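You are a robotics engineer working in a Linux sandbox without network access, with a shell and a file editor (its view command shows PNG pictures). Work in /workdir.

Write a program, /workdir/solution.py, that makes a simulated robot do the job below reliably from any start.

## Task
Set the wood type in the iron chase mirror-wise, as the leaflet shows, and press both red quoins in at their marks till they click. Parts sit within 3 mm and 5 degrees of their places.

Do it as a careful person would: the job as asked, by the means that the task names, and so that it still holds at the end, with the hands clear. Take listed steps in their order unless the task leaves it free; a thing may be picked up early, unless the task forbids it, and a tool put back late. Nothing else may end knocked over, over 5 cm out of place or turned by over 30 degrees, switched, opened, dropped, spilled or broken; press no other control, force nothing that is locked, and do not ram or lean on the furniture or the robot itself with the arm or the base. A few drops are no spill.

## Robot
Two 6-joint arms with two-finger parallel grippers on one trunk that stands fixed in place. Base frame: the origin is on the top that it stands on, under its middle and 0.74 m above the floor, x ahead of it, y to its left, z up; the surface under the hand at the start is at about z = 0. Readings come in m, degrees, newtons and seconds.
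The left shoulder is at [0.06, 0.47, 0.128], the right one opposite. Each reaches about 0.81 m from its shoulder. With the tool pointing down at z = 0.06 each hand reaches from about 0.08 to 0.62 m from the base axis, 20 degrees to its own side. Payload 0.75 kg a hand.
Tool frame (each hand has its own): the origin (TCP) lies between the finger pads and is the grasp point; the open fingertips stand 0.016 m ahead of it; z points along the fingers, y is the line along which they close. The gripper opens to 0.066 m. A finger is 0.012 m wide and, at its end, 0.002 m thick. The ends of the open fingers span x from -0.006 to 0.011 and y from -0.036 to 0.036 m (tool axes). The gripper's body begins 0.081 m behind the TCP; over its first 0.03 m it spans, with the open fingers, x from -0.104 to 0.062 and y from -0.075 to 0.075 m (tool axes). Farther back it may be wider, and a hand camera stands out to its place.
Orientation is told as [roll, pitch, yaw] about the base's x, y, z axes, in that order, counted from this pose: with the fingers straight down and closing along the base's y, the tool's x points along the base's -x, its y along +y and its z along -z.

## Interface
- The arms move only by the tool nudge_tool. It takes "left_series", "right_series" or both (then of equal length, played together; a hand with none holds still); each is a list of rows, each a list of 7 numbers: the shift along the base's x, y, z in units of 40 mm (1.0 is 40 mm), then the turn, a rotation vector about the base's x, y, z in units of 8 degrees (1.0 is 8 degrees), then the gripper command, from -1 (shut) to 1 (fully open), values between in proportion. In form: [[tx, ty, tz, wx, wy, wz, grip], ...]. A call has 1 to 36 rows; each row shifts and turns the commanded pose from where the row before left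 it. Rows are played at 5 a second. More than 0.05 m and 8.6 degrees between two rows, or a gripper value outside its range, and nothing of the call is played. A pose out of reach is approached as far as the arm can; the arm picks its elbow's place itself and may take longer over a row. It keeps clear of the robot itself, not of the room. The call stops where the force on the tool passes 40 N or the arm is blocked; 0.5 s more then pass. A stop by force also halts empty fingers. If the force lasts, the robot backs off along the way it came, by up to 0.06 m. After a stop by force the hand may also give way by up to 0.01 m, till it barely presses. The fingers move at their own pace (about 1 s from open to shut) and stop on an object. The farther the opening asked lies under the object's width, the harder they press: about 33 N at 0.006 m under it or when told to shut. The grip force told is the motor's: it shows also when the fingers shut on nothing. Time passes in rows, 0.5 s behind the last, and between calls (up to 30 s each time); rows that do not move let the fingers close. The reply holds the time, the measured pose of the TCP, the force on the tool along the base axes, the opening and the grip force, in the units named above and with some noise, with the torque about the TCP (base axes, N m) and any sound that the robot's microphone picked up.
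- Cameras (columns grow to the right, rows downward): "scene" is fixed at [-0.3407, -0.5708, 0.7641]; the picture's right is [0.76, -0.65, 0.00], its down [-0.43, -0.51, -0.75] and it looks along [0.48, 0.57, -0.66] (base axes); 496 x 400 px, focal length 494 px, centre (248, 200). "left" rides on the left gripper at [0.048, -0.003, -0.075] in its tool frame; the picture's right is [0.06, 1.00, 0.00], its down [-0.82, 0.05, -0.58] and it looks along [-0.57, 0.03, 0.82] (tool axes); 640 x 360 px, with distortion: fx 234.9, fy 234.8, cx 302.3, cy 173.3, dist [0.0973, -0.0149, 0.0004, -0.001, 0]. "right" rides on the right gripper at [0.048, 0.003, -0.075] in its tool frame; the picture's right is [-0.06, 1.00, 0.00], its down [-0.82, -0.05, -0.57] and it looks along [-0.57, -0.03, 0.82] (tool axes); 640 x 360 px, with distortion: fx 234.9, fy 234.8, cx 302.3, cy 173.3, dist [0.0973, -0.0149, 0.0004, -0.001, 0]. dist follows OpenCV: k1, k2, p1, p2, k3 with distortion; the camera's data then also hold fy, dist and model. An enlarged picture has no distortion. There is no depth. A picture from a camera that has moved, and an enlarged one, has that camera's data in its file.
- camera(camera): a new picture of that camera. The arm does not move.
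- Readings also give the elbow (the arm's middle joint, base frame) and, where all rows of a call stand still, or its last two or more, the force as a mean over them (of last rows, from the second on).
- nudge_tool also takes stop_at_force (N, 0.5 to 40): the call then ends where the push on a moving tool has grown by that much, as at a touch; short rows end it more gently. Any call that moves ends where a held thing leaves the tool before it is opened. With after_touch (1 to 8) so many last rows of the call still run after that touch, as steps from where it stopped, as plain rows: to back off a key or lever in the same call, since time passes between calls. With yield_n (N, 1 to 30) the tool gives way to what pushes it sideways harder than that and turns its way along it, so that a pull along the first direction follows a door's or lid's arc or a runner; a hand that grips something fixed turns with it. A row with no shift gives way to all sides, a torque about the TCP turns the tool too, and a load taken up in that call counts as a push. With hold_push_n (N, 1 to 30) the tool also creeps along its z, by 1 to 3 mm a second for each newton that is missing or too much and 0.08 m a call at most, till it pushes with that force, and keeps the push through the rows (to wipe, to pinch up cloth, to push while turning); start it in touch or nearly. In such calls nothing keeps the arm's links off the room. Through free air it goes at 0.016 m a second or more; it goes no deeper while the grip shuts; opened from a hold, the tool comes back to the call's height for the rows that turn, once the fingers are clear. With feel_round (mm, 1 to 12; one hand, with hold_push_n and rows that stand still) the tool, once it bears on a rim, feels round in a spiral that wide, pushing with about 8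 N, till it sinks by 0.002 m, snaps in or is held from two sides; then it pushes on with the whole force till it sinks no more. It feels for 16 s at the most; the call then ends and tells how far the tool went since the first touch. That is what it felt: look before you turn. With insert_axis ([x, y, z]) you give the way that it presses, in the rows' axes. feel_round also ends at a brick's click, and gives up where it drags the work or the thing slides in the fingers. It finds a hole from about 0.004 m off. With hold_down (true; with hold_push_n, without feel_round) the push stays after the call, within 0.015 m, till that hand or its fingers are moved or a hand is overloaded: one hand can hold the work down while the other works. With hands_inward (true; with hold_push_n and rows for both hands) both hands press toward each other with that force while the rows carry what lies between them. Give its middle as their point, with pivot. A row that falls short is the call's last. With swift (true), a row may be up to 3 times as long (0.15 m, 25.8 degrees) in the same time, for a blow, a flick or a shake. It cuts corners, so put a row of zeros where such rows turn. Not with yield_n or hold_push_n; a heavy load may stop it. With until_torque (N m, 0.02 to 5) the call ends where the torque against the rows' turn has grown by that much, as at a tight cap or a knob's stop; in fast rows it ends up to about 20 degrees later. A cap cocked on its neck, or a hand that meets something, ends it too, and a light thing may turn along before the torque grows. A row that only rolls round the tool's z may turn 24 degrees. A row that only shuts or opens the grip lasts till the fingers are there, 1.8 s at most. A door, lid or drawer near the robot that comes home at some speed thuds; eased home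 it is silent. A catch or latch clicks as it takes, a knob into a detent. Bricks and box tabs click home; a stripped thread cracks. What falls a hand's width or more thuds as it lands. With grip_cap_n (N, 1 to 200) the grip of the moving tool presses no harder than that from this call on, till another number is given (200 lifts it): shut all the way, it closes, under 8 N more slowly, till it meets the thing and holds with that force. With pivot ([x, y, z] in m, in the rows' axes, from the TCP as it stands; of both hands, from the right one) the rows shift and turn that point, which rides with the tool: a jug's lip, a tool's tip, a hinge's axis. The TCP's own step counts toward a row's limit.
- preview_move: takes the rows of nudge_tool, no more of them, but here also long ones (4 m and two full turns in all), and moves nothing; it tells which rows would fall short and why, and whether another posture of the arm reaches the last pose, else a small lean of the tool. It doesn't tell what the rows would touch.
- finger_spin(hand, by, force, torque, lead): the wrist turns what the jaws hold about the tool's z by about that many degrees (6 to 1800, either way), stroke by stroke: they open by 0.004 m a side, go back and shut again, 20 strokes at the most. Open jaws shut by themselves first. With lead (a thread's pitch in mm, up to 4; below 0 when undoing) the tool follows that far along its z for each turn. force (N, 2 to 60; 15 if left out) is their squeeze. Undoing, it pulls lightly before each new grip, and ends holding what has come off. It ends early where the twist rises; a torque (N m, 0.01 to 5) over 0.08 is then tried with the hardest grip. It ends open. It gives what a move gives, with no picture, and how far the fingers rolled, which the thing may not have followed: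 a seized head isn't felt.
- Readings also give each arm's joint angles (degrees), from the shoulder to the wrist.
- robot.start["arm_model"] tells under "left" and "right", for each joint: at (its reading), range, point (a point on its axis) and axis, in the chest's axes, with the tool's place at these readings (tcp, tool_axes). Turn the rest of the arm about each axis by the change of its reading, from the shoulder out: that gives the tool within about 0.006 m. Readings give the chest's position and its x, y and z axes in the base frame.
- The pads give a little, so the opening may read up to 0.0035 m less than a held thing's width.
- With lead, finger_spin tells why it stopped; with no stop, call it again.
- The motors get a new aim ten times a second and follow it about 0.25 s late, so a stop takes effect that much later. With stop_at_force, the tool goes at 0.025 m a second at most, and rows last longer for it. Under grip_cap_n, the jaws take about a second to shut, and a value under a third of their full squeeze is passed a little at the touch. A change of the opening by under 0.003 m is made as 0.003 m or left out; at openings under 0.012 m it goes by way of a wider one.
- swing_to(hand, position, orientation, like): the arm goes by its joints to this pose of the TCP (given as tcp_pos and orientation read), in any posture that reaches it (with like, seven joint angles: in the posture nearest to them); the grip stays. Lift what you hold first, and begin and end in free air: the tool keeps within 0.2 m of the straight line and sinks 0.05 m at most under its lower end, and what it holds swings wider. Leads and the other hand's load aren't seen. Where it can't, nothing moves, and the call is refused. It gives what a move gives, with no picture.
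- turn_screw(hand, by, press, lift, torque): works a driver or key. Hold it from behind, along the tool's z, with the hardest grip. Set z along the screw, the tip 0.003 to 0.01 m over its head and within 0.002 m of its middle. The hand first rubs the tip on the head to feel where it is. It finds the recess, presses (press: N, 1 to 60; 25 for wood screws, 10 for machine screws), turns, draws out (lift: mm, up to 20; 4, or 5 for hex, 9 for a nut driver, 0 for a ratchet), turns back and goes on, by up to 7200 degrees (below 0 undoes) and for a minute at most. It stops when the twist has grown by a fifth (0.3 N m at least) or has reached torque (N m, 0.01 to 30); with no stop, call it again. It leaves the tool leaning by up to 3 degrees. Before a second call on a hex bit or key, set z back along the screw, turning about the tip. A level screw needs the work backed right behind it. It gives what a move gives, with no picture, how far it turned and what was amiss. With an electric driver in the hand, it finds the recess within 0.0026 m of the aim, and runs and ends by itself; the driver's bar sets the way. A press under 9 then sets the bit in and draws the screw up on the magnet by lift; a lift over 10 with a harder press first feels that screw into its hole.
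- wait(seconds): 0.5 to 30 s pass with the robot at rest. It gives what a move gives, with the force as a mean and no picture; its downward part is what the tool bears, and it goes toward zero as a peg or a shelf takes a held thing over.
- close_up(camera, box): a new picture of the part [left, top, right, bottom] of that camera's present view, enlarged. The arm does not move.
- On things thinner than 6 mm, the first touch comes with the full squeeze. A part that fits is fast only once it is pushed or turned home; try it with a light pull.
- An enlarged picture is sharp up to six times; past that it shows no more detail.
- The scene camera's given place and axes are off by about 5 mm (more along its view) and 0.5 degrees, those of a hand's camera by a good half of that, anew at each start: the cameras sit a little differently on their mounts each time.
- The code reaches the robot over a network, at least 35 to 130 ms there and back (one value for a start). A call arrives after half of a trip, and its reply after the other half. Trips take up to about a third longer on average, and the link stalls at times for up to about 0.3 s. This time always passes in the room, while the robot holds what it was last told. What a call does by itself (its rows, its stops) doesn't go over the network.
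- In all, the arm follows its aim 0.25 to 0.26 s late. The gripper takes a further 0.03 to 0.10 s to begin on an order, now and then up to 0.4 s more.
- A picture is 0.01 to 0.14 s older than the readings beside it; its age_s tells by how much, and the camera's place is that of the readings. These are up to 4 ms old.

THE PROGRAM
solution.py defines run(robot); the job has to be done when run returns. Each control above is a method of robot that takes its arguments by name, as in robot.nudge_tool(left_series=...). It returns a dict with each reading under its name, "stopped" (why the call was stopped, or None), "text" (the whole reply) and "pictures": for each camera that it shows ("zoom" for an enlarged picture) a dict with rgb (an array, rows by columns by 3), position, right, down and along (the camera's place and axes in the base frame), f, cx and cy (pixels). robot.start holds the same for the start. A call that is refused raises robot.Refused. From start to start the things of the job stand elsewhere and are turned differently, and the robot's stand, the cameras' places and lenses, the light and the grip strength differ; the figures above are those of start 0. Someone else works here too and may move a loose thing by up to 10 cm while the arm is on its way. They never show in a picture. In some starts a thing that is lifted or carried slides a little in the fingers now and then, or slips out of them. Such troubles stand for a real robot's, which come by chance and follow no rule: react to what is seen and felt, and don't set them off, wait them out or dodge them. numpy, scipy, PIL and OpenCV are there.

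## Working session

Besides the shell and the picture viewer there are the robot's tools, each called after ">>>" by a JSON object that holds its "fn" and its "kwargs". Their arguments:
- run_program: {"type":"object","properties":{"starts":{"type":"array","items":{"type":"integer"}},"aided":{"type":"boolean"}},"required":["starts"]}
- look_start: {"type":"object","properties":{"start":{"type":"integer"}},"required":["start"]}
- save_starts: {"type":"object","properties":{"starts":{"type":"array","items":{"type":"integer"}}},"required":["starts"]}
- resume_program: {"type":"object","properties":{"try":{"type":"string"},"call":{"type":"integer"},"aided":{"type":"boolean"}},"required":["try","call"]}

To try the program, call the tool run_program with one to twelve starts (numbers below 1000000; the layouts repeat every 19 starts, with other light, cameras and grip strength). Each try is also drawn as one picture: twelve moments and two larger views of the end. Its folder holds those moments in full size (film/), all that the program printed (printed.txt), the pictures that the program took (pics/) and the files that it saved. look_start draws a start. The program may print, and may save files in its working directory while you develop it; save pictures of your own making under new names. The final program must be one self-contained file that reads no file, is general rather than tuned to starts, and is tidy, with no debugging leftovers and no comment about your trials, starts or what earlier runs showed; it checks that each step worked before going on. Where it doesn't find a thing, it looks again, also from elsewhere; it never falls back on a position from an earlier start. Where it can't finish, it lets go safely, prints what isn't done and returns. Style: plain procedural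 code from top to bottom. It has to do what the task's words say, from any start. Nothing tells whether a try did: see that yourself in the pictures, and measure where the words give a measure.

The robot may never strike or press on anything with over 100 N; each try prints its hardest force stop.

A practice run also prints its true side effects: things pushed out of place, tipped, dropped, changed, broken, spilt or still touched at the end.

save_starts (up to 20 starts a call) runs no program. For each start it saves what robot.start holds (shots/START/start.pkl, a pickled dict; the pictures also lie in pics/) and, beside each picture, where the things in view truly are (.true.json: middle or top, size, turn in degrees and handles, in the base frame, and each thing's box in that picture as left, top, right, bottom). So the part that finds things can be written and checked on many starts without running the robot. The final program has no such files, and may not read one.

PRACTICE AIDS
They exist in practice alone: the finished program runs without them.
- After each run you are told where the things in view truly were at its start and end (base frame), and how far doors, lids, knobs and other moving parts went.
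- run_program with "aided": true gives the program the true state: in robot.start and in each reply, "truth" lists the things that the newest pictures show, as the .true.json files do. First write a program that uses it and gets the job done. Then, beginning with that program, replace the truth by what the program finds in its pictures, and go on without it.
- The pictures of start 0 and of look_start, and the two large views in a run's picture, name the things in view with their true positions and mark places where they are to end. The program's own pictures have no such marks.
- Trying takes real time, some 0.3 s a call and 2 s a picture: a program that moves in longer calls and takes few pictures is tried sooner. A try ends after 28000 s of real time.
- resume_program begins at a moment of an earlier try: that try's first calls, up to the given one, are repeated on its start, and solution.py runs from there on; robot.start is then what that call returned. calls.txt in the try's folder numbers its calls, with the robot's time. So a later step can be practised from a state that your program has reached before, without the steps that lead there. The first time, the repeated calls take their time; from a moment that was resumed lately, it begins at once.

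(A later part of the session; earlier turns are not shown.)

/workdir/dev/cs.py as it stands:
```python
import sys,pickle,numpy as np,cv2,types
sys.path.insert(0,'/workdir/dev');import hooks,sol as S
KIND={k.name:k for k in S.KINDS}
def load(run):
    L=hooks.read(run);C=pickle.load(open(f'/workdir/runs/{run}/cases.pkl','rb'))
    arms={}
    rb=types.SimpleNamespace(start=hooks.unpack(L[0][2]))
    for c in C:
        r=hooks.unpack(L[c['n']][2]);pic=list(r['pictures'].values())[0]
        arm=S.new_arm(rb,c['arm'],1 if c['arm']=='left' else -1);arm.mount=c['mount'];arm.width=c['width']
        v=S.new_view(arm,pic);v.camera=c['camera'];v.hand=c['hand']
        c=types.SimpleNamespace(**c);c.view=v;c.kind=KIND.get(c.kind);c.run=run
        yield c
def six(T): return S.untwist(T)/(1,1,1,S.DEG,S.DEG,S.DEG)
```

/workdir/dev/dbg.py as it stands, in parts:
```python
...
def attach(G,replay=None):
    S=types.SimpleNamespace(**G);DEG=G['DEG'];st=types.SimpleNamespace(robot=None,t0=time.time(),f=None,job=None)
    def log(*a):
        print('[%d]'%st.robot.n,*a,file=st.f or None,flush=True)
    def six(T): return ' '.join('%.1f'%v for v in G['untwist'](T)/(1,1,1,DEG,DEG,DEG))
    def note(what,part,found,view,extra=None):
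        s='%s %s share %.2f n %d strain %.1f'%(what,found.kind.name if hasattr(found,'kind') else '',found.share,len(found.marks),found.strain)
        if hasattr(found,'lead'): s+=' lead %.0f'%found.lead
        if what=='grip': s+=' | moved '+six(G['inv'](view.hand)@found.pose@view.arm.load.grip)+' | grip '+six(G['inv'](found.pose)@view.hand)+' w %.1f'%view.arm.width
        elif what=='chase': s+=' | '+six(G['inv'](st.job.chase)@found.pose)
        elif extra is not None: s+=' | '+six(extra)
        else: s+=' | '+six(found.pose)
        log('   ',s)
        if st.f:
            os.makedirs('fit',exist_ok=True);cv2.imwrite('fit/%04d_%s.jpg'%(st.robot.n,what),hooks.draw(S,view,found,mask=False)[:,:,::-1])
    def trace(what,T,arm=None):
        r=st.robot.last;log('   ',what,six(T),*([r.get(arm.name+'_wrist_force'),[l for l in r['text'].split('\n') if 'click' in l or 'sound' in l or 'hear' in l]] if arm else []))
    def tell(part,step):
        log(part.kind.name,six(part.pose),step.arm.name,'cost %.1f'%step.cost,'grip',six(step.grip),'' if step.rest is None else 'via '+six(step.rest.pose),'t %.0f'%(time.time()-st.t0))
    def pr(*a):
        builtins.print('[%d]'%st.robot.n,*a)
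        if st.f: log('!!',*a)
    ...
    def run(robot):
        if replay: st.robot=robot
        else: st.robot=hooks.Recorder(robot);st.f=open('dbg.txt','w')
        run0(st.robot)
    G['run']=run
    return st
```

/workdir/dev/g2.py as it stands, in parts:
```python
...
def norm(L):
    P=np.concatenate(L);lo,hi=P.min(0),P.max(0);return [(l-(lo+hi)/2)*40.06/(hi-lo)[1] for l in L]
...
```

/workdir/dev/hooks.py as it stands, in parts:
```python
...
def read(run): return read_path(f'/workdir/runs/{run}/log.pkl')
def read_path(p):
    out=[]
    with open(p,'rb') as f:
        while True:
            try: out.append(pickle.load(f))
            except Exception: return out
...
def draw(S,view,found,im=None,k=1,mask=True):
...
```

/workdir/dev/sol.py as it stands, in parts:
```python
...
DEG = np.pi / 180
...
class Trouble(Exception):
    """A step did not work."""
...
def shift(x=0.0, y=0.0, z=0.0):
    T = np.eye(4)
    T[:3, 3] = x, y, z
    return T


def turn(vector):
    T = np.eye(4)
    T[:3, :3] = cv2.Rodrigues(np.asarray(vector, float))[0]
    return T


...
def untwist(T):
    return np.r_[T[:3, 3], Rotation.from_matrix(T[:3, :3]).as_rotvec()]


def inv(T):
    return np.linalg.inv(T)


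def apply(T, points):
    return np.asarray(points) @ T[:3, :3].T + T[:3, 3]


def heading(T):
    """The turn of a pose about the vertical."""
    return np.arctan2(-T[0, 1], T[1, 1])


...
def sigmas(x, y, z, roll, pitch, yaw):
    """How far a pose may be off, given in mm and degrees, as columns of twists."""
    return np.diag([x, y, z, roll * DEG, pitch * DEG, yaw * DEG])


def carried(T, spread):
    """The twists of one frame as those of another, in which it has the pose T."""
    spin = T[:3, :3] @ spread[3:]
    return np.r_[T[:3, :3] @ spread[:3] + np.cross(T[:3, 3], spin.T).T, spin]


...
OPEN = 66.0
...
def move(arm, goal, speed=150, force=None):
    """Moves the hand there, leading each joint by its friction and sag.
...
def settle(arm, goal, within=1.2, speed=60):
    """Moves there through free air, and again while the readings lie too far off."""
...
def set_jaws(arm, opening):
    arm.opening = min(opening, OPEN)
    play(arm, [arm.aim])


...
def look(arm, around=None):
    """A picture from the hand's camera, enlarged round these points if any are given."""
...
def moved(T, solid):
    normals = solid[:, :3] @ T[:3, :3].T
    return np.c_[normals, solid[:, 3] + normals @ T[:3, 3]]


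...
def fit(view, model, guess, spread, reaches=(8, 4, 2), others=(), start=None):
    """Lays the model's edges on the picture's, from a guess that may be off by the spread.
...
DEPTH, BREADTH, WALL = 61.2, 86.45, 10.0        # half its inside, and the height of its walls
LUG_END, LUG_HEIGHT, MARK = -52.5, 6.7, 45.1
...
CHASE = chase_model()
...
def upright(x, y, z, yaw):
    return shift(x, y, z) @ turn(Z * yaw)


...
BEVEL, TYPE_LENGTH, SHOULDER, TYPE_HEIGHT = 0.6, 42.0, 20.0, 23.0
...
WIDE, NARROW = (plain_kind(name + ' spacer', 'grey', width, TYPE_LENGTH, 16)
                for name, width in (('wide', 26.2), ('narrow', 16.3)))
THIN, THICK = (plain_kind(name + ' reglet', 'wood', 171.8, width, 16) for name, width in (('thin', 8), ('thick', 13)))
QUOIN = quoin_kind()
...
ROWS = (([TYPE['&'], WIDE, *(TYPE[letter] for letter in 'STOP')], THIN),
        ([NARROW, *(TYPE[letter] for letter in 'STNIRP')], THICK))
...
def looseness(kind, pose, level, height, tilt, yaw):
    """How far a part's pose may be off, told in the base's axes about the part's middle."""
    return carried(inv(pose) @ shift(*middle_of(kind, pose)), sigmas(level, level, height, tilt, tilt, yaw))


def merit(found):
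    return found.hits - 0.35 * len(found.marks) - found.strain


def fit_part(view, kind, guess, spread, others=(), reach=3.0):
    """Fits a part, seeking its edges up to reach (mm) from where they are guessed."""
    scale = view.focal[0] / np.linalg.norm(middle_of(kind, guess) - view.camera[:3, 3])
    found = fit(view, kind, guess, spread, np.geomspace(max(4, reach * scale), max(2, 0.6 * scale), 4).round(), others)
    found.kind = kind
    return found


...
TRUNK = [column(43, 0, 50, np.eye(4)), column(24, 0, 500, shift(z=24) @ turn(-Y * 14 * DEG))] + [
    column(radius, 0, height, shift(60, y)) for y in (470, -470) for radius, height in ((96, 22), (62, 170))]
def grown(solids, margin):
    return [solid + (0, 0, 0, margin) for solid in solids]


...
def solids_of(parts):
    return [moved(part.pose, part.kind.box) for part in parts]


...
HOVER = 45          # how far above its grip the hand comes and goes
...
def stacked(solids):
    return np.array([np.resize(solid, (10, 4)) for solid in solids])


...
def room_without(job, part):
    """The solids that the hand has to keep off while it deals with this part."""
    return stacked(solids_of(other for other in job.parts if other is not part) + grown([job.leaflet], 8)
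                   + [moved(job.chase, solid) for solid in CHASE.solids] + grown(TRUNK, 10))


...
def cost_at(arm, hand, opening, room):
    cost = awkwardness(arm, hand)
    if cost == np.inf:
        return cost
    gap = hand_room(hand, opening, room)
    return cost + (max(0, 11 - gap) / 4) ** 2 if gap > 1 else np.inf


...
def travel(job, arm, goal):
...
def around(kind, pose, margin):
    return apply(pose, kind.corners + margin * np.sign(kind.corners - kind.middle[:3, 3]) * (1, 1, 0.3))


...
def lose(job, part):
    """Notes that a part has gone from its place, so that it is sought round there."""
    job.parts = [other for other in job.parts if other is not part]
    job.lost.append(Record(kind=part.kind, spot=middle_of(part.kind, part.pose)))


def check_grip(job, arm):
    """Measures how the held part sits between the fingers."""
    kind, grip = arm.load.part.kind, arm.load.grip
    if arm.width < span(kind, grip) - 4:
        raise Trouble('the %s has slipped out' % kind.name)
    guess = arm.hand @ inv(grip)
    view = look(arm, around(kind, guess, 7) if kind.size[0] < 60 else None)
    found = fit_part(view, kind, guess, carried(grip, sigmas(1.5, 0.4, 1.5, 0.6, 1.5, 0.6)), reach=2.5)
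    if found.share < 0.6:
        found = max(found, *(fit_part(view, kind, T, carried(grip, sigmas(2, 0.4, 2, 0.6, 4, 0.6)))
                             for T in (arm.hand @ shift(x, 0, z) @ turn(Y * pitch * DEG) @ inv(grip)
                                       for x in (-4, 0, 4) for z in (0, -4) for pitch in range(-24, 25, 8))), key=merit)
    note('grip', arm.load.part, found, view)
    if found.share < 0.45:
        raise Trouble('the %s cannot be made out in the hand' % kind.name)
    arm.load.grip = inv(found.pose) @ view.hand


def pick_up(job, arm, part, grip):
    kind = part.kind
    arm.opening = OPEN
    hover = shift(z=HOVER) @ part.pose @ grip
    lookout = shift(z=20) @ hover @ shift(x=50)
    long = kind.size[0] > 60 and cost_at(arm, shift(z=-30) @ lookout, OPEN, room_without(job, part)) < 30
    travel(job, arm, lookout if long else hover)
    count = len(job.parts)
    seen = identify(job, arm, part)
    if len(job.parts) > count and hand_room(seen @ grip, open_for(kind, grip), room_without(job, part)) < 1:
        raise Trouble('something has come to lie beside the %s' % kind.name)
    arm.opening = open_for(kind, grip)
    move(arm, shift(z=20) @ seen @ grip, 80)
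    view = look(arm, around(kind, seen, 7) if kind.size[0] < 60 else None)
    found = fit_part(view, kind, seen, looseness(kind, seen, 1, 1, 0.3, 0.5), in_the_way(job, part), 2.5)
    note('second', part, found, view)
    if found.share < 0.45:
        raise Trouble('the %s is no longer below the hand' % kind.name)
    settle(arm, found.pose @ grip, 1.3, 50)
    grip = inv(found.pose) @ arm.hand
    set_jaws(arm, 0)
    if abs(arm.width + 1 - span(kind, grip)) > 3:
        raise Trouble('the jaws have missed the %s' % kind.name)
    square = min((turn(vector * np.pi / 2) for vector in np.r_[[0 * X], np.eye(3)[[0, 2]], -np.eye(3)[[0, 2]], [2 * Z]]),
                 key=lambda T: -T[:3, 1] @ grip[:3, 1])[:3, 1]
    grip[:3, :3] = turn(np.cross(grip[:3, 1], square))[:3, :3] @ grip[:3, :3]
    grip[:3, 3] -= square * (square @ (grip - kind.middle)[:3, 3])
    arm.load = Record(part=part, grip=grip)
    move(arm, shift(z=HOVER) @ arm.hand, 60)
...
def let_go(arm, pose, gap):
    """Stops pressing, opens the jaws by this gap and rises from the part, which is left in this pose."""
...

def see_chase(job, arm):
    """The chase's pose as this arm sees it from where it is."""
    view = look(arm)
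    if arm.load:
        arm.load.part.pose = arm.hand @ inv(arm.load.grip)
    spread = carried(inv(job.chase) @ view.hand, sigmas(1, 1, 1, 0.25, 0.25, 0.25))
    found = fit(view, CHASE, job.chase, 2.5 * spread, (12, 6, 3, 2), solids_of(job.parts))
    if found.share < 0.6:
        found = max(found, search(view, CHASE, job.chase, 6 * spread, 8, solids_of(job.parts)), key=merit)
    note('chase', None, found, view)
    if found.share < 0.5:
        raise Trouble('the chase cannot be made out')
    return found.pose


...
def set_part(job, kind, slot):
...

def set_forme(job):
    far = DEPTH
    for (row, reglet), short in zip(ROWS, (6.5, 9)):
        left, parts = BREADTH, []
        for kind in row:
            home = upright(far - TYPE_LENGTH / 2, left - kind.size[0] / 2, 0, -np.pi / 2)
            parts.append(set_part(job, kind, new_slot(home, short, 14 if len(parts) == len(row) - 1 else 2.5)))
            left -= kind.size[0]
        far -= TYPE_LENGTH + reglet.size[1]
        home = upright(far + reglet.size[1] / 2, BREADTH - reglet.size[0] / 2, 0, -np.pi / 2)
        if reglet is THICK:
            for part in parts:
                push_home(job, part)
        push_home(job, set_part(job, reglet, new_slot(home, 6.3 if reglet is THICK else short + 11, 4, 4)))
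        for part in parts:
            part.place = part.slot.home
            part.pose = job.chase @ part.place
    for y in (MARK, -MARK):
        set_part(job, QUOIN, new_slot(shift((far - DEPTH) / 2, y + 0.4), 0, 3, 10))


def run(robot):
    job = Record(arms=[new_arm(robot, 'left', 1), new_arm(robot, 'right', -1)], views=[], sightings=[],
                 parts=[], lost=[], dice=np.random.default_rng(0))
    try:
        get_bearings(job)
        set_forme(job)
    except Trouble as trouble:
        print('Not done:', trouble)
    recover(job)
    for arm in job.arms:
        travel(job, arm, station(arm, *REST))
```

View /workdir/view/a.png

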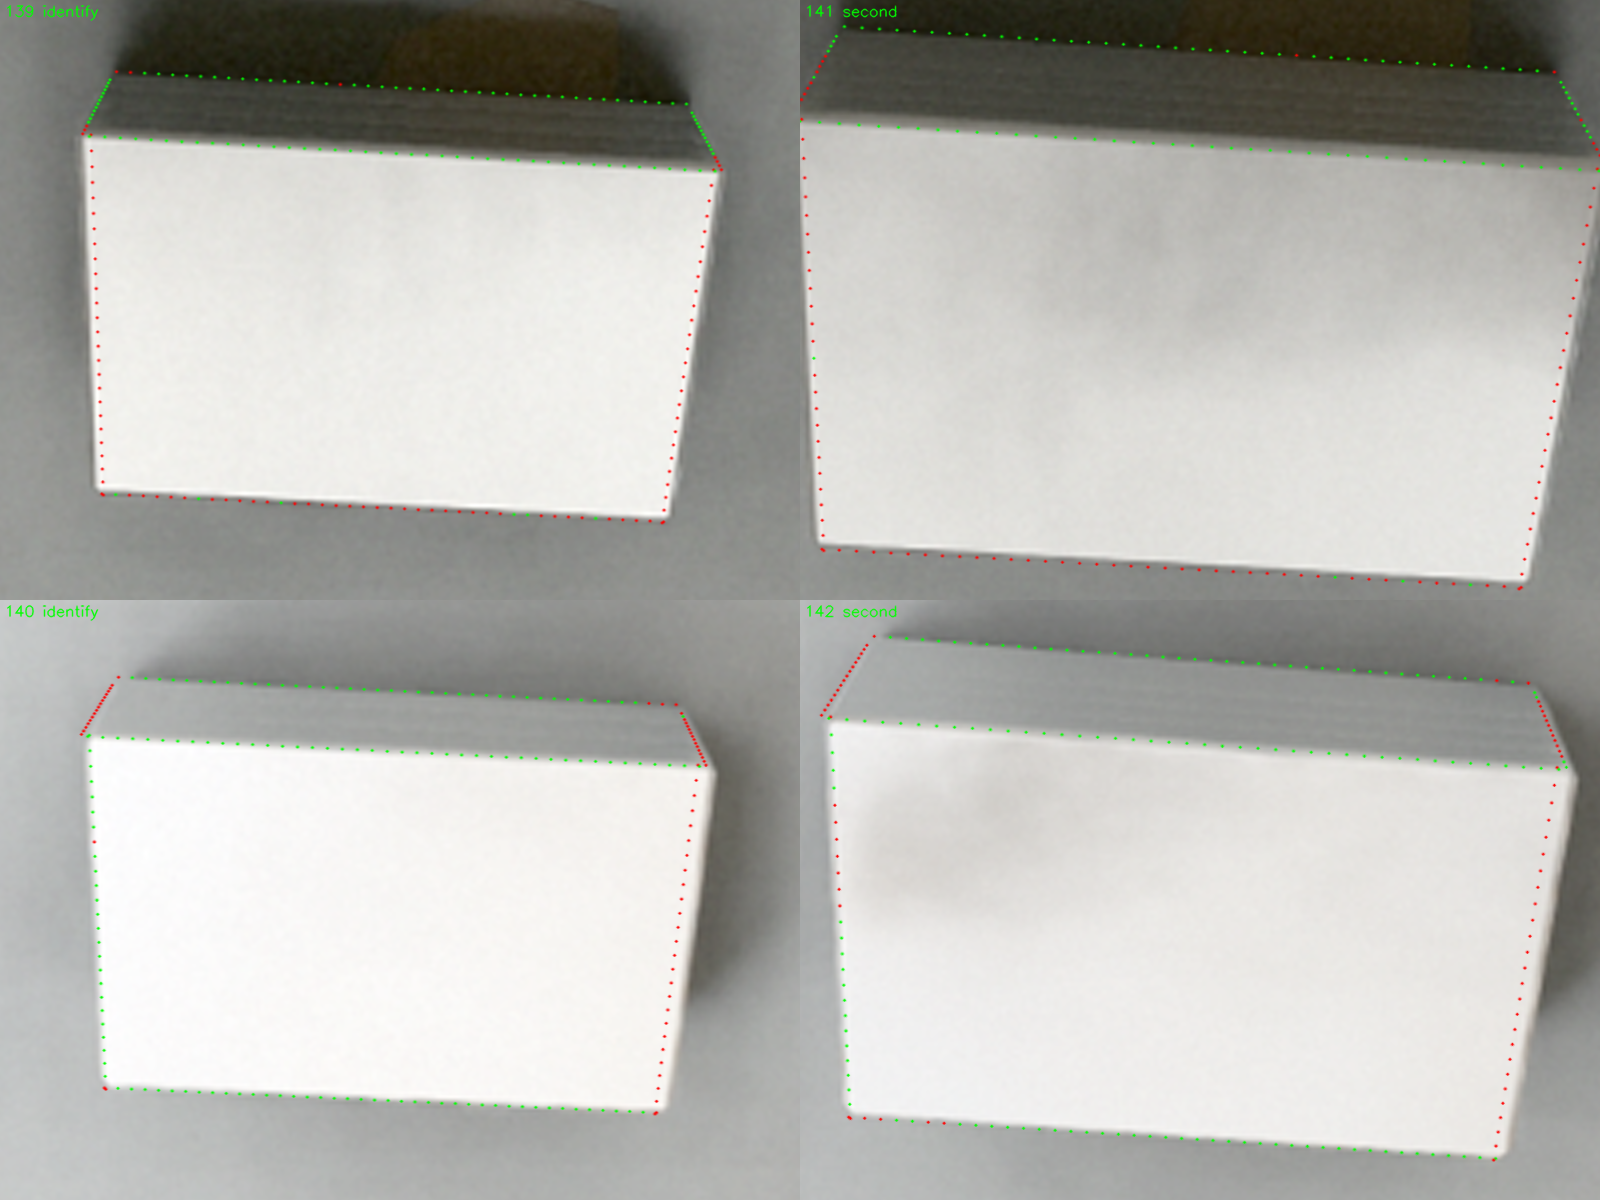

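```bash
cd /workdir && python3 - <<'E'
p='src/e_parts.py';s=open(p).read()
s=s.replace("(('wide', 26.2), ('narrow', 16.3))","(('wide', 25.5), ('narrow', 16.2))");open(p,'w').write(s)

p='src/g_hand.py';s=open(p).read()
old=s[s.index("    guess = arm.hand @ inv(grip)\n    view = look(arm, around(kind, guess, 7)"):s.index("def pick_up(")]
new='''    long = kind.size[0] > 60
    view = look(arm, None if long else around(kind, arm.hand @ inv(grip), 8))
    spread = carried(grip, sigmas(1.5, 0.4, 0.15 if long else 1.5, 0.6, 1.5, 0.6))
    found = fit_part(view, kind, view.hand @ inv(grip), spread, reach=2.5)
    if found.share < 0.65:
        starts = [view.hand @ shift(x, 0, z) @ turn(Y * pitch * DEG) @ inv(grip)
                  for x in (-4, 0, 4) for z in ((0,) if long else (0, -4)) for pitch in range(-24, 25, 8)]
        other = max((fit_part(view, kind, T, 1.5 * spread) for T in starts), key=merit)
        found = other if merit(other) > merit(found) + 15 else found
    note('grip', arm.load.part, found, view)
    if found.share < 0.42:
        raise Trouble('the %s cannot be made out in the hand' % kind.name)
    arm.load.grip = inv(found.pose) @ view.hand


'''
s=s.replace(old,new)
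s=s[:s.index("def see_chase(")]
open(p,'w').write(s.rstrip()+'\n\n\n')
open('src/h_set.py','w').write('''# ---------------------------------------------------------------- work in the chase

def see_chase(job, view):
    """The chase's pose as this view shows it, which takes up what error is left in the arm's readings."""
    if view.arm.load:
        view.arm.load.part.pose = view.hand @ inv(view.arm.load.grip)
    spread = carried(inv(job.chase) @ view.hand, sigmas(2.5, 2.5, 2.5, 0.6, 0.6, 0.6))
    found = fit(view, CHASE, job.chase, spread, (12, 6, 3, 2), solids_of(job.parts))
    note('chase', None, found, view)
    return found.pose if found.share > 0.33 else job.chase


def measure_place(job, view, chase, part, guess):
    """Where a part lies in the chase; None if the view does not show it near the guess."""
    kind = part.kind
    others = ([moved(chase @ other.place, other.kind.box) for other in job.parts
               if other.place is not None and other is not part] + [moved(chase, solid) for solid in CHASE.solids])
    starts = [chase @ shift(x=x) @ guess for x in (0, -3, 3)]
    found = max((fit_part(view, kind, T, looseness(kind, T, 1.5, 1, 0.7, 1.5), others, 2) for T in starts), key=merit)
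    note('place', part, found, view, inv(chase) @ found.pose)
    return inv(chase) @ found.pose if found.share > 0.45 else None


def view_forme(job, x):
    """A picture from above of the chase round this distance from its middle, and the chase's pose in it."""
    room = room_without(job, None)
    hands = [job.chase @ shift(x, 0, 125) @ turn(X * lean * DEG) @ turn(Z * np.pi) for lean in (0, 12, -12)]
    _, arm, hand = min(((cost_at(arm, shift(z=-HOVER) @ hand, OPEN, room) + 0.1 * k, arm, hand)
                        for arm in job.arms for k, hand in enumerate(hands)), key=lambda way: way[0])
    arm.opening = OPEN
    travel(job, arm, hand)
    view = look(arm, apply(job.chase, [(x - 65, -112, WALL), (x - 65, 112, WALL), (x + 65, 0, WALL)]))
    return view, see_chase(job, view)


def new_slot(home, short=0, low=2.5, tilt=0, gap=3.5, lean=0):
    """Where a part belongs in the chase, and how it goes in.

    It comes down this much short of its place and a gap to the right of it, till its left end is this
    low over the floor. Tilted (degrees), it rests with its right end on the rim while it slides left.
    It leans (N) on what lies beyond it.
    """
    return Record(home=home, start=shift(x=-short) @ home, low=low, tilt=tilt * DEG, gap=gap, lean=lean)


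def press_part(arm, chase, pose, force):
    """Brings the held part to a pose in the chase and presses; gives the pose that it has got to."""
    move(arm, chase @ pose @ arm.load.grip, 20, chase[:3, :3] @ force)
    return inv(chase) @ arm.hand @ inv(arm.load.grip)


def set_down(job, arm, slot):
    """Brings the held part down on the chase's floor, against what lies to its left."""
    part = arm.load.part
    left = apply(slot.start, part.kind.corners)[:, 1].max()
    tilted = shift(y=left) @ turn(-X * slot.tilt) @ shift(y=-left) @ slot.start
    for _ in range(3):
        travel(job, arm, job.chase @ shift(0, -slot.gap, 35) @ tilted @ arm.load.grip)
        check_grip(job, arm)
        chase = see_chase(job, look(arm))
        settle(arm, chase @ shift(0, -slot.gap, 19 if slot.tilt else 24) @ tilted @ arm.load.grip)
        low, weight = shift(0, -slot.gap, slot.low) @ tilted, 2 * bool(slot.tilt)
        if slot.tilt:
            place = press_part(arm, chase, shift(z=6) @ low, (0, 0, 0))
            trace('near', inv(tilted) @ place)
            place = press_part(arm, chase, low, (slot.lean, 0, -weight))
        else:
            settle(arm, chase @ low @ arm.load.grip, 1.2, 40)
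            place = inv(chase) @ arm.hand @ inv(arm.load.grip)
        trace('low', inv(tilted) @ place)
        aside = 0.5
        for force in (3, 5.5, 8):
            for pose in [shift(z=slot.low) @ tilted] * (force == 3) + [slot.start]:
                down = 3 if pose is slot.start else weight
                place = press_part(arm, chase, shift(y=aside) @ pose, (slot.lean, force, -down))
                aside = np.clip(place[1, 3] - pose[1, 3], -3, 7)
                trace('down' if pose is slot.start else 'left', inv(slot.start) @ place)
            if place[2, 3] < (4.5 if part.kind is QUOIN else 3):
                return chase, place
        move(arm, arm.hand, 30, (0, 0, 0))
        move(arm, shift(z=30) @ arm.hand, 30)
    raise Trouble('the %s does not go down into its place' % part.kind.name)


def press_home(arm, hand):
    """Presses down harder and harder till it clicks."""
    for force in (8, 14, 20, 25, 29, 33):
        if 'click' in arm.heard:
            break
        move(arm, hand, 20, -force * Z)
        trace('press %d' % force, inv(hand) @ arm.hand, arm)
    return 'click' in arm.heard


def insert(job, arm, slot):
    part = arm.load.part
    arm.heard = ''
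    chase, place = set_down(job, arm, slot)
    if part.kind is QUOIN:
        part.clicked = press_home(arm, arm.hand)
        place = inv(chase) @ arm.hand @ inv(arm.load.grip)
    guess = upright(*place[:2, 3], 0, heading(place))
    let_go(arm, job.chase @ guess, 4)
    set_jaws(arm, OPEN)
    chase = see_chase(job, look(arm))
    view = look(arm, around(part.kind, chase @ guess, 10) if part.kind.size[0] < 60 else None)
    place = measure_place(job, view, chase, part, guess)
    if place is None:
        place = measure_place(job, *view_forme(job, guess[0, 3]), part, guess)
    if place is None:
        lose(job, part)
        raise Trouble('the %s is not where it was set down' % part.kind.name)
    part.pose = job.chase @ place
    miss = untwist(inv(slot.start) @ place)
    if np.linalg.norm(miss[3:]) > 5 * DEG or miss[2] > 3.5 or abs(miss[0]) > 5 or abs(miss[1]) > 9:
        raise Trouble('the %s does not sit right' % part.kind.name)
    part.place, part.slot = place, slot


def push_home(job, parts, force):
    """Pushes parts toward the far wall with the tips of the shut fingers, leaning so that they touch them low."""
    fingers = [turn(-Y * 28 * DEG) @ shift(x=-2) @ turn(Z * yaw) for yaw in (np.pi / 2, -np.pi / 2)]
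    outside = stacked(grown([job.leaflet], 15) + grown(TRUNK, 25))
    behind = [shift(part.place[0, 3] - part.kind.size[1] / 2 - 5, part.place[1, 3]) for part in parts]
    _, arm, tips = min(((sum(cost_at(arm, job.chase @ spot @ tips, 0, outside) for spot in behind), arm, tips)
                        for arm in job.arms for tips in fingers), key=lambda way: way[0])
    arm.opening = OPEN
    travel(job, arm, job.chase @ shift(z=50) @ behind[len(parts) // 2] @ tips)
    chase = see_chase(job, look(arm))
    set_jaws(arm, 0)
    for part, spot in zip(parts, behind):
        first, last = (12.5, 8.5) if part.kind is THICK else (6, 5.5)
        home = shift(part.slot.home[0, 3] - part.kind.size[1] / 2, spot[1, 3], last)
        move(arm, chase @ shift(z=30) @ spot @ tips, 60)
        settle(arm, chase @ shift(z=first) @ spot @ tips, 2, 40)
        move(arm, chase @ home @ tips, 20, chase[:3, 0] * force)
        trace('push ' + part.kind.name, inv(home) @ inv(chase) @ arm.hand @ inv(tips))
        move(arm, arm.hand, 30, (0, 0, 0))
        move(arm, shift(*chase[:3, :3] @ (-4, 0, 25)) @ arm.hand, 50)
        part.place = shift(x=part.slot.home[0, 3] - part.place[0, 3]) @ part.place
    move(arm, shift(z=30) @ arm.hand, 60)


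def inspect(job, parts):
    """Measures from above where these parts lie; gives those that are short of their places."""
    view, chase = view_forme(job, np.mean([part.slot.home[0, 3] for part in parts]))
    for part in parts:
        place = measure_place(job, view, chase, part, part.place)
        if place is not None:
            part.place, part.pose = place, job.chase @ place
    return [part for part in parts if (part.slot.home - part.place)[0, 3] > 1.5]


def close_up(job, parts, pushed):
    """Pushes the given ones home, or each of the parts for itself, till none of them is short of its place."""
    short = parts
    for force in (3, 5, 8):
        push_home(job, pushed or short, force)
        for part in short:
            part.place = shift(x=(part.slot.home - part.place)[0, 3]) @ part.place
            part.pose = job.chase @ part.place
        short = inspect(job, parts)
        if not short:
            return
    print('Not quite home:', ', '.join(part.kind.name for part in short))


''')
import os
os.rename('src/h_run.py','src/i_run.py')
p='src/i_run.py';s=open(p).read()
old=s[s.index("def set_forme(job):"):s.index("def run(robot):")]
new='''def set_forme(job):
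    far = DEPTH
    for (row, reglet), short in zip(ROWS, (6.5, 9)):
        left, parts = BREADTH, []
        for kind in row:
            home = upright(far - TYPE_LENGTH / 2, left - 0.25 - kind.size[0] / 2, 0, -np.pi / 2)
            parts.append(set_part(job, kind, new_slot(home, short, 14 if len(parts) == len(row) - 1 else 2.5)))
            left -= kind.size[0] + 0.25
        far -= TYPE_LENGTH + reglet.size[1]
        home = upright(far + reglet.size[1] / 2, 0, 0, -np.pi / 2)
        if reglet is THICK:
            close_up(job, parts, None)
            slot = new_slot(home, 6.3, 0, 3.3, 6, 0.5)
        else:
            slot = new_slot(home, 9 + max((part.slot.home - part.place)[0, 3] for part in parts), 0, 3.3, 6)
        parts.append(set_part(job, reglet, slot))
        close_up(job, parts, parts[-1:])
    for y in (MARK, -MARK):
        set_part(job, QUOIN, new_slot(shift((far - DEPTH) / 2, y), 0, 2, 6.5, 3.5, 0.5))
    inspect(job, [part for part in job.parts if part.place is not None])


'''
s=s.replace(old,new);open(p,'w').write(s)

p='dev/dbg.py';s=open(p).read()
s=s.replace("""            os.makedirs('fit',exist_ok=True);cv2.imwrite('fit/%04d_%s.jpg'%(st.robot.n,what),hooks.draw(S,view,found,mask=False)[:,:,::-1])
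""","""            os.makedirs('fit',exist_ok=True)
            key=(st.robot.n,id(view));st.im=hooks.draw(S,view,found,im=st.im if st.key==key else None,k=1280/view.rgb.shape[1]*0.625,mask=False);st.key=key
            cv2.imwrite('fit/%04d_%s.jpg'%(st.robot.n,what),st.im[:,:,::-1])
            job=st.job
            others=G['in_the_way'](job,part) if what in('identify','second','place') else G['solids_of'](job.parts) if what=='chase' else []
            pickle.dump(dict(what=what,n=st.robot.n,kind=found.kind.name if hasattr(found,'kind') else '',pose=found.pose,share=found.share,camera=view.camera,hand=view.hand,mount=view.arm.mount,width=view.arm.width,others=others,arm=view.arm.name),st.cases);st.cases.flush()
""")
s=s.replace("f=None,job=None)","f=None,job=None,im=None,key=None)")
s=s.replace("st.f=open('dbg.txt','w')","st.f=open('dbg.txt','w');st.cases=open('cases.pkl','wb')")
s=s.replace("""        run0(st.robot)
""","""        try: run0(st.robot)
        except Exception:
            traceback.print_exc();log(traceback.format_exc())
""")
open(p,'w').write(s)
p='dev/cs.py';s=open(p).read()
s=s.replace("C=pickle.load(open(f'/workdir/runs/{run}/cases.pkl','rb'))","C=hooks.read_path(f'/workdir/runs/{run}/cases.pkl');C=C[0] if isinstance(C[0],list) else C")
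s=s.replace("def load(run):","def load(run,want=lambda c:True):").replace("    for c in C:\n","    for c in filter(want,C):\n")
open(p,'w').write(s)
E
sed -i 's/def close_up(job, parts, pushed)/def tighten(job, parts, pushed)/' src/h_set.py; sed -i 's/close_up(job, parts/tighten(job, parts/' src/i_run.py
dev/build.sh dev/t4.py; python3 -m pyflakes dev/sol.py 2>/dev/null | head; ls src
```

```text
a_head.py
b_arm.py
c_see.py
d_chase.py
e_parts.py
f_plan.py
g_hand.py
h_set.py
i_run.py
```

>>> {"fn": "run_program", "kwargs": {"starts": [0,1,2,3]}}

```text
start 0: the program ran to its end; ended at 614 s after 318 calls; force stops 0; side effects: none; picture: runs/017_start0/film.png
truly, at the start (base frame, m): letter p block middle [0.109, -0.023, 0.012], turned 157.0 degrees; letter o block middle [0.318, 0.181, 0.012], turned 28.0 degrees; letter t block middle [0.366, -0.162, 0.012], turned 69.0 degrees; letter s block middle [0.446, 0.377, 0.012], turned -167.0 degrees; wide spacer middle [0.424, 0.047, 0.008], turned -162.0 degrees; ampersand block middle [0.289, -0.214, 0.012], turned 163.0 degrees; thin reglet middle [0.266, 0.317, 0.008], turned 141.0 degrees; letter p block middle [0.014, 0.31, 0.012], turned 65.0 degrees; letter r block middle [0.504, -0.312, 0.012], turned 177.0 degrees; letter i block middle [0.159, 0.295, 0.012], turned -111.0 degrees; letter n block middle [0.158, -0.152, 0.012], turned -13.0 degrees; letter t block middle [0.097, 0.174, 0.012], turned 144.0 degrees; letter s block middle [0.326, -0.283, 0.012], turned 133.0 degrees; narrow spacer middle [0.147, 0.074, 0.008], turned 179.0 degrees; thick reglet middle [0.056, -0.241, 0.008], turned -98.0 degrees; wedge quoin middle [0.386, 0.152, 0.008], turned -175.0 degrees
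truly, at the end (base frame, m): letter p block middle [0.325, -0.072, 0.024], turned -90.0 degrees; letter o block middle [0.325, -0.042, 0.024], turned 90.0 degrees; letter t block middle [0.325, -0.014, 0.024], turned -90.0 degrees; letter s block middle [0.446, 0.377, 0.012], turned -167.0 degrees; wide spacer middle [0.325, 0.038, 0.02], turned -90.0 degrees; ampersand block middle [0.325, 0.068, 0.024], turned -90.0 degrees; thin reglet middle [0.29, 0.012, 0.022], turned 91.0 degrees; letter p block middle [0.014, 0.31, 0.012], turned 65.0 degrees; letter r block middle [0.504, -0.312, 0.012], turned 177.0 degrees; letter i block middle [0.159, 0.295, 0.012], turned -111.0 degrees; letter n block middle [0.158, -0.152, 0.012], turned -13.0 degrees; letter t block middle [0.097, 0.174, 0.012], turned 144.0 degrees; letter s block middle [0.325, 0.012, 0.024], turned -90.0 degrees; narrow spacer middle [0.147, 0.074, 0.008], turned 179.0 degrees; thick reglet middle [0.056, -0.241, 0.008], turned -98.0 degrees; wedge quoin middle [0.386, 0.152, 0.008], turned -175.0 degrees
[315] Not done: something is in the way of the left hand

start 1: the program ran to its end; ended at 6647 s after 3098 calls; force stops 0; side effects: none; picture: runs/017_start1/film.png
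truly, at the start (base frame, m): letter p block middle [0.139, -0.233, 0.012], turned -25.0 degrees; letter o block middle [0.191, 0.216, 0.012], turned 89.0 degrees; letter t block middle [0.452, -0.183, 0.012], turned 75.0 degrees; letter s block middle [0.035, 0.294, 0.012], turned -61.0 degrees; wide spacer middle [0.335, 0.281, 0.008], turned 119.0 degrees; ampersand block middle [0.174, -0.119, 0.012], turned 169.0 degrees; thin reglet middle [0.402, 0.249, 0.008], turned 90.0 degrees; letter p block middle [0.305, 0.2, 0.012], turned -90.0 degrees; letter r block middle [0.148, 0.0, 0.012], turned 123.0 degrees; letter i block middle [0.273, 0.293, 0.012], turned -33.0 degrees; letter n block middle [0.454, -0.032, 0.012], turned 158.0 degrees; letter t block middle [0.048, 0.107, 0.012], turned 30.0 degrees; narrow spacer middle [0.082, 0.216, 0.008], turned -137.0 degrees; thick reglet middle [0.416, -0.308, 0.008], turned 169.0 degrees; wedge quoin middle [0.43, 0.099, 0.008], turned -100.0 degrees; wedge quoin middle [0.448, -0.107, 0.008], turned 113.0 degrees
truly, at the end (base frame, m): letter p block middle [0.325, -0.072, 0.024], turned -90.0 degrees; letter o block middle [0.325, -0.042, 0.024], turned 90.0 degrees; letter t block middle [0.452, -0.183, 0.012], turned 75.0 degrees; letter s block middle [0.325, 0.011, 0.024], turned -90.0 degrees; wide spacer middle [0.325, 0.037, 0.02], turned 90.0 degrees; ampersand block middle [0.325, 0.068, 0.024], turned -90.0 degrees; thin reglet middle [0.3, 0.0, 0.02], turned -90.0 degrees; letter p block middle [0.305, 0.2, 0.012], turned -90.0 degrees; letter r block middle [0.148, 0.0, 0.012], turned 123.0 degrees; letter i block middle [0.273, 0.293, 0.012], turned -33.0 degrees; letter n block middle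 [0.454, -0.032, 0.012], turned 158.0 degrees; letter t block middle [0.325, -0.014, 0.024], turned -90.0 degrees; letter s block middle [0.21, -0.272, 0.012], turned 113.0 degrees; narrow spacer middle [0.266, 0.077, 0.02], turned 90.0 degrees; thick reglet middle [0.416, -0.308, 0.008], turned 169.0 degrees; wedge quoin middle [0.43, 0.099, 0.008], turned -100.0 degrees
[306] Trying again: the left arm was stopped: stopped in row 6 (left hand): the held thing left the tool; the commanded pose is now the measured one
[347] Trying again: the narrow spacer is not where it was set down
[588] Trying again: no narrow spacer is to be seen
[816] Trying again: no narrow spacer is to be seen
[1044] Trying again: no narrow spacer is to be seen
[1272] Trying again: no narrow spacer is to be seen
[1500] Trying again: no narrow spacer is to be seen
[1728] Trying again: no narrow spacer is to be seen
[1956] Trying again: no narrow spacer is to be seen
[2184] Trying again: no narrow spacer is to be seen
[2412] Trying again: no narrow spacer is to be seen
[2640] Trying again: no narrow spacer is to be seen
[2868] Trying again: no narrow spacer is to be seen
[3096] Trying again: no narrow spacer is to be seen
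[3096] Not done: the narrow spacer is not set

start 2: the program ran to its end; ended at 389 s after 341 calls; force stops 0; side effects: none; picture: runs/017_start2/film.png
truly, at the start (base frame, m): letter p block middle [0.448, -0.219, 0.012], turned 69.0 degrees; letter o block middle [0.323, 0.286, 0.012], turned 79.0 degrees; letter t block middle [0.093, -0.188, 0.012], turned -149.0 degrees; letter s block middle [0.176, 0.159, 0.012], turned -116.0 degrees; wide spacer middle [0.449, 0.076, 0.008], turned 168.0 degrees; ampersand block middle [0.479, -0.012, 0.012], turned -33.0 degrees; thin reglet middle [0.365, 0.193, 0.008], turned 39.0 degrees; letter p block middle [0.135, 0.297, 0.012], turned -143.0 degrees; letter r block middle [0.16, -0.331, 0.012], turned 9.0 degrees; letter i block middle [0.239, 0.252, 0.012], turned 145.0 degrees; letter n block middle [0.123, -0.01, 0.012], turned -165.0 degrees; letter t block middle [0.478, 0.175, 0.012], turned -30.0 degrees; letter s block middle [0.317, -0.298, 0.012], turned 150.0 degrees; narrow spacer middle [0.128, 0.097, 0.008], turned 71.0 degrees; thick reglet middle [0.378, -0.316, 0.008], turned -98.0 degrees; wedge quoin middle [0.413, -0.042, 0.008], turned 129.0 degrees
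truly, at the end (base frame, m): letter p block middle [0.448, -0.219, 0.012], turned 69.0 degrees; letter o block middle [0.323, 0.286, 0.012], turned 79.0 degrees; letter t block middle [0.093, -0.188, 0.012], turned -149.0 degrees; letter s block middle [0.176, 0.159, 0.012], turned -116.0 degrees; wide spacer middle [0.449, 0.076, 0.008], turned 168.0 degrees; ampersand block middle [0.115, 0.063, 0.018], turned 72.0 degrees; thin reglet middle [0.365, 0.193, 0.008], turned 39.0 degrees; letter p block middle [0.135, 0.297, 0.012], turned -143.0 degrees; letter r block middle [0.16, -0.331, 0.012], turned 9.0 degrees; letter i block middle [0.239, 0.252, 0.012], turned 145.0 degrees; letter n block middle [0.123, -0.01, 0.012], turned -165.0 degrees; letter t block middle [0.478, 0.175, 0.012], turned -30.0 degrees; letter s block middle [0.317, -0.298, 0.012], turned 150.0 degrees; narrow spacer middle [0.128, 0.098, 0.008], turned 71.0 degrees; thick reglet middle [0.378, -0.316, 0.008], turned -98.0 degrees; wedge quoin middle [0.413, -0.042, 0.008], turned 129.0 degrees
[115] Trying again: the letter & is not where it was
[151] Trying again: the letter & is not where it was
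[179] Trying again: no hand can get at the letter &
[195] Trying again: no hand can get at the letter &
[211] Trying again: no hand can get at the letter &
[227] Trying again: no hand can get at the letter &
[243] Trying again: no hand can get at the letter &
[259] Trying again: no hand can get at the letter &
[275] Trying again: no hand can get at the letter &
[291] Trying again: no hand can get at the letter &
[307] Trying again: no hand can get at the letter &
[323] Trying again: no hand can get at the letter &
[339] Trying again: no hand can get at the letter &
[339] Not done: the letter & is not set

start 3: the program ran to its end; ended at 6652 s after 3070 calls; force stops 0; side effects: none; picture: runs/017_start3/film.png
truly, at the start (base frame, m): letter p block middle [0.402, 0.0, 0.012], turned -166.0 degrees; letter o block middle [0.256, -0.187, 0.012], turned 82.0 degrees; letter t block middle [0.029, -0.251, 0.012], turned 1.0 degrees; letter s block middle [0.258, 0.451, 0.012], turned -44.0 degrees; wide spacer middle [0.34, 0.256, 0.008], turned 25.0 degrees; ampersand block middle [0.467, -0.056, 0.012], turned 140.0 degrees; thin reglet middle [0.169, 0.196, 0.008], turned -144.0 degrees; letter p block middle [0.043, 0.31, 0.012], turned -30.0 degrees; letter i block middle [0.132, -0.018, 0.012], turned 99.0 degrees; letter n block middle [0.046, -0.161, 0.012], turned -177.0 degrees; letter t block middle [0.345, 0.19, 0.012], turned 0.0 degrees; letter s block middle [0.299, -0.292, 0.012], turned 43.0 degrees; narrow spacer middle [0.397, 0.294, 0.008], turned -141.0 degrees; thick reglet middle [0.383, -0.261, 0.008], turned 84.0 degrees; wedge quoin middle [0.438, 0.173, 0.008], turned 149.0 degrees; wedge quoin middle [0.395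, -0.132, 0.008], turned 105.0 degrees
truly, at the end (base frame, m): letter p block middle [0.402, 0.0, 0.012], turned -166.0 degrees; letter o block middle [0.256, -0.187, 0.012], turned 82.0 degrees; letter t block middle [0.029, -0.251, 0.012], turned 1.0 degrees; letter s block middle [0.258, 0.451, 0.012], turned -44.0 degrees; wide spacer middle [0.32, 0.034, 0.02], turned 82.0 degrees; ampersand block middle [0.323, 0.068, 0.024], turned -90.0 degrees; thin reglet middle [0.169, 0.196, 0.008], turned -144.0 degrees; letter p block middle [0.043, 0.31, 0.012], turned -30.0 degrees; letter r block middle [0.526, -0.254, 0.012], turned -118.0 degrees; letter i block middle [0.132, -0.018, 0.012], turned 99.0 degrees; letter n block middle [0.046, -0.161, 0.012], turned -177.0 degrees; letter t block middle [0.345, 0.19, 0.012], turned 0.0 degrees; letter s block middle [0.299, -0.292, 0.012], turned 43.0 degrees; narrow spacer middle [0.397, 0.294, 0.008], turned -141.0 degrees; thick reglet middle [0.383, -0.261, 0.008], turned 84.0 degrees; wedge quoin middle [0.438, 0.173, 0.008], turned 149.0 degrees
[238] Trying again: the wide spacer is not where it was set down
[331] Trying again: the narrow spacer lies otherwise than thought
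[560] Trying again: no wide spacer is to be seen
[788] Trying again: no wide spacer is to be seen
[1016] Trying again: no wide spacer is to be seen
[1244] Trying again: no wide spacer is to be seen
[1472] Trying again: no wide spacer is to be seen
[1700] Trying again: no wide spacer is to be seen
[1928] Trying again: no wide spacer is to be seen
[2156] Trying again: no wide spacer is to be seen
[2384] Trying again: no wide spacer is to be seen
[2612] Trying again: no wide spacer is to be seen
[2840] Trying again: no wide spacer is to be seen
[3068] Trying again: no wide spacer is to be seen
[3068] Not done: the wide spacer is not set
```

```bash
cd /workdir; cat > dev/lg.sh <<'E'
#!/bin/bash
# lg.sh run from to
awk -v a=$2 -v b=$3 '{n=substr($1,2,length($1)-2)+0; if(n>=a&&n<=b) print}' /workdir/runs/$1/dbg.txt | sed 's/     / /; s/letter //; s/share //; s/strain/st/' | cut -c1-${4:-135}
E
chmod +x dev/lg.sh; dev/lg.sh 017_start0 255 320; echo; dev/lg.sh 017_start1 268 348
```

```text
[256] chase  0.45 n 606 st 1.1 | 1.5 0.2 0.8 -0.3 0.2 0.0
[257] place P 0.81 n 269 st 1.2 | 33.8 -72.6 0.2 0.6 0.4 -89.7
[257] thin reglet 257.0 321.0 0.4 -0.1 0.3 -38.9 left cost 0.0 grip 0.0 0.0 7.5 0.0 0.0 180.0  t 521
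[261] identify thin reglet 0.85 n 400 st 1.1 lead 0 | 256.4 320.3 -1.7 0.0 -0.1 141.2
[263] second thin reglet 0.72 n 268 st 6.2 | 255.2 321.2 0.3 0.2 0.1 -38.8
[267] grip thin reglet 0.69 n 206 st 3.1 | moved 2.2 0.2 0.0 -0.1 0.8 0.4 | grip 1.8 0.2 6.9 1.4 0.1 179.6 w 7.4
[269] grip thin reglet 0.76 n 207 st 0.5 | moved -0.7 0.1 0.0 -0.0 -0.4 -0.2 | grip 1.1 0.2 6.9 0.7 0.2 179.9 w 7.4
[270] chase  0.85 n 148 st 0.1 | -0.3 -0.0 0.2 -0.1 0.1 -0.0
[272] near 6.1 -0.3 3.9 -0.3 0.4 0.0
[273] low 6.4 -0.1 1.5 -0.0 0.1 0.0
[274] left -3.2 1.8 6.3 -0.1 -3.3 0.0
[275] down -3.4 1.2 1.3 -0.3 -0.4 0.1
[280] chase  0.88 n 271 st 0.1 | -0.5 -0.0 0.1 -0.1 -0.1 -0.0
[281] place thin reglet 0.83 n 264 st 4.4 | 1.2 2.2 1.7 -0.3 -0.3 -90.1
[283] chase  0.83 n 253 st 0.2 | 0.0 -0.3 0.3 0.1 -0.2 0.0
[287] push thin reglet 0.2 1.3 -1.7 -0.0 0.5 0.6
[293] chase  0.70 n 266 st 0.6 | 0.4 -0.5 0.5 -0.0 0.4 -0.0
[293] place & 0.72 n 368 st 6.9 | 38.7 67.5 2.3 0.6 0.1 -90.0
[293] place wide spacer 0.87 n 99 st 10.6 | 38.4 36.6 3.5 0.8 -0.2 -89.9
[293] place S 0.70 n 277 st 6.6 | 38.4 11.2 2.8 0.6 0.5 -89.8
[293] place T 0.78 n 219 st 8.3 | 39.4 -14.0 1.7 2.3 -0.8 -89.9
[293] place O 0.69 n 321 st 9.2 | 39.4 -42.3 0.6 1.5 -1.0 -89.7
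[293] place P 0.80 n 304 st 9.5 | 39.0 -71.8 2.4 1.4 -0.8 -89.7
[293] place thin reglet 0.95 n 479 st 6.1 | 13.7 0.6 0.5 0.1 -1.5 -90.1
[296] chase  0.81 n 232 st 0.4 | 0.0 -0.6 0.0 0.2 -0.3 0.1
[300] push thin reglet 0.8 1.6 -1.1 -0.2 0.9 0.7
[306] chase  0.71 n 269 st 0.5 | 0.3 -0.4 0.2 -0.0 0.3 -0.0
[306] place & 0.75 n 370 st 1.2 | 38.7 67.3 2.6 0.3 -0.0 -90.0
[306] place wide spacer 0.89 n 102 st 0.9 | 38.4 36.4 4.0 0.8 -0.2 -89.9
[306] place S 0.72 n 275 st 1.2 | 38.6 11.2 2.8 0.8 0.5 -89.8
[306] place T 0.85 n 219 st 2.2 | 39.8 -13.7 1.6 3.4 -0.8 -89.8
[306] place O 0.75 n 303 st 1.7 | 39.8 -42.2 0.5 2.3 -1.6 -89.4
[306] place P 0.80 n 271 st 0.3 | 39.0 -71.6 2.5 1.4 -1.1 -89.2
[306] place thin reglet 0.31 n 479 st 0.4 | 12.5 -0.0 -0.0 0.1 -1.5 -90.1
[309] chase  0.81 n 224 st 0.1 | -0.2 -0.2 0.1 0.0 -0.2 0.0
[315] !! Not done: something is in the way of the left hand

[271] grip thin reglet 0.81 n 210 st 2.5 | moved 2.1 -0.1 -0.0 0.0 0.8 -0.2 | grip 1.8 -0.1 7.9 -1.2 0.0 -179.8 w 7.4
[273] grip thin reglet 0.66 n 206 st 1.1 | moved -0.1 0.2 0.0 -0.1 -1.1 0.3 | grip 1.7 0.1 7.9 -0.6 0.1 179.9 w 7.4
[274] chase  0.79 n 150 st 0.2 | -0.3 0.2 -0.4 -0.2 0.0 -0.1
[276] near 5.6 0.0 5.0 0.1 -0.0 0.1
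[277] low 5.4 -0.2 3.1 0.1 -0.0 0.1
[278] left -3.0 1.5 6.8 -0.1 -3.2 0.1
[279] down -3.4 1.4 2.6 -0.4 -0.1 0.1
[284] chase  0.72 n 293 st 0.2 | -0.4 -0.2 -0.5 0.0 -0.2 -0.0
[285] place thin reglet 0.79 n 262 st 7.2 | 0.4 2.4 2.5 -0.3 -0.3 -89.6
[287] chase  0.81 n 242 st 0.3 | -0.0 0.5 -1.0 0.1 0.1 -0.0
[291] push thin reglet 0.5 1.0 -0.2 -0.1 0.5 0.4
[297] chase  0.76 n 240 st 0.7 | -1.0 -1.8 -0.6 -0.2 0.2 0.0
[297] place & 0.70 n 368 st 4.9 | 39.2 67.1 2.5 0.3 0.3 -90.0
[297] place wide spacer 0.98 n 25 st 0.3 | 40.2 36.9 0.6 0.3 -0.5 -90.0
[297] place S 0.67 n 290 st 8.2 | 39.2 10.7 2.7 0.5 -0.3 -89.8
[297] place T 0.71 n 210 st 10.4 | 39.7 -14.4 2.2 1.6 -0.9 -89.9
[297] place O 0.66 n 281 st 10.6 | 39.6 -42.1 1.5 1.7 -0.3 -89.8
[297] place P 0.75 n 258 st 10.0 | 39.5 -71.4 2.3 1.3 -0.7 -89.6
[297] place thin reglet 0.94 n 525 st 7.8 | 14.1 0.3 0.4 0.1 -1.0 -90.0
[297] narrow spacer 75.8 218.0 0.1 -0.2 -0.2 -137.0 left cost 0.0 grip 0.0 0.0 7.5 0.0 0.0 180.0  t 589
[301] identify narrow spacer 0.69 n 190 st 3.6 | 78.5 216.8 1.4 -1.3 -0.1 -136.4
[303] second narrow spacer 0.77 n 190 st 1.0 | 78.6 216.8 0.6 -1.5 -0.1 -136.4
[306] !! Trying again: the left arm was stopped: stopped in row 6 (left hand): the held thing left the tool; the commanded pose is now 
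[320] narrow spacer 76.0 215.7 0.2 0.3 -0.9 41.1 left cost 0.0 grip 0.0 0.0 7.5 0.0 0.0 180.0  t 632
[324] identify narrow spacer 0.63 n 190 st 2.7 | 75.6 214.7 1.8 0.6 -1.7 41.1
[326] second narrow spacer 0.71 n 190 st 1.6 | 75.8 214.7 1.3 0.8 -2.1 41.1
[331] grip narrow spacer 0.63 n 134 st 1.5 | moved 0.6 -0.3 0.8 -0.0 1.0 -0.1 | grip 0.2 -0.3 6.3 -1.4 -0.0 -179.9 w 41.2
[333] grip narrow spacer 0.88 n 134 st 0.2 | moved -0.0 -0.1 -0.2 -0.0 0.5 -0.0 | grip 0.2 -0.3 6.5 -2.3 -0.1 -179.9 w 41.2
[334] chase  0.64 n 491 st 0.5 | -0.8 0.6 0.1 -0.3 -0.0 0.1
[337] low 3.5 0.3 3.2 0.1 -0.0 0.1
[338] left -1.0 0.8 3.4 -0.2 0.1 -0.1
[339] down -1.8 0.7 2.2 -0.3 -0.0 -0.1
[344] chase  0.60 n 595 st 0.8 | -0.9 0.3 -0.6 -0.3 -0.2 0.2
[345] place narrow spacer 0.44 n 132 st 3.0 | -18.5 80.5 1.7 -0.1 -0.1 -90.1
[347] chase  0.83 n 319 st 0.8 | 0.9 -0.1 -0.9 -0.1 0.3 -0.0
[347] place narrow spacer 0.44 n 161 st 5.6 | -18.0 78.2 -0.7 0.2 -0.3 -90.0
[347] !! Trying again: the narrow spacer is not where it was set down
```

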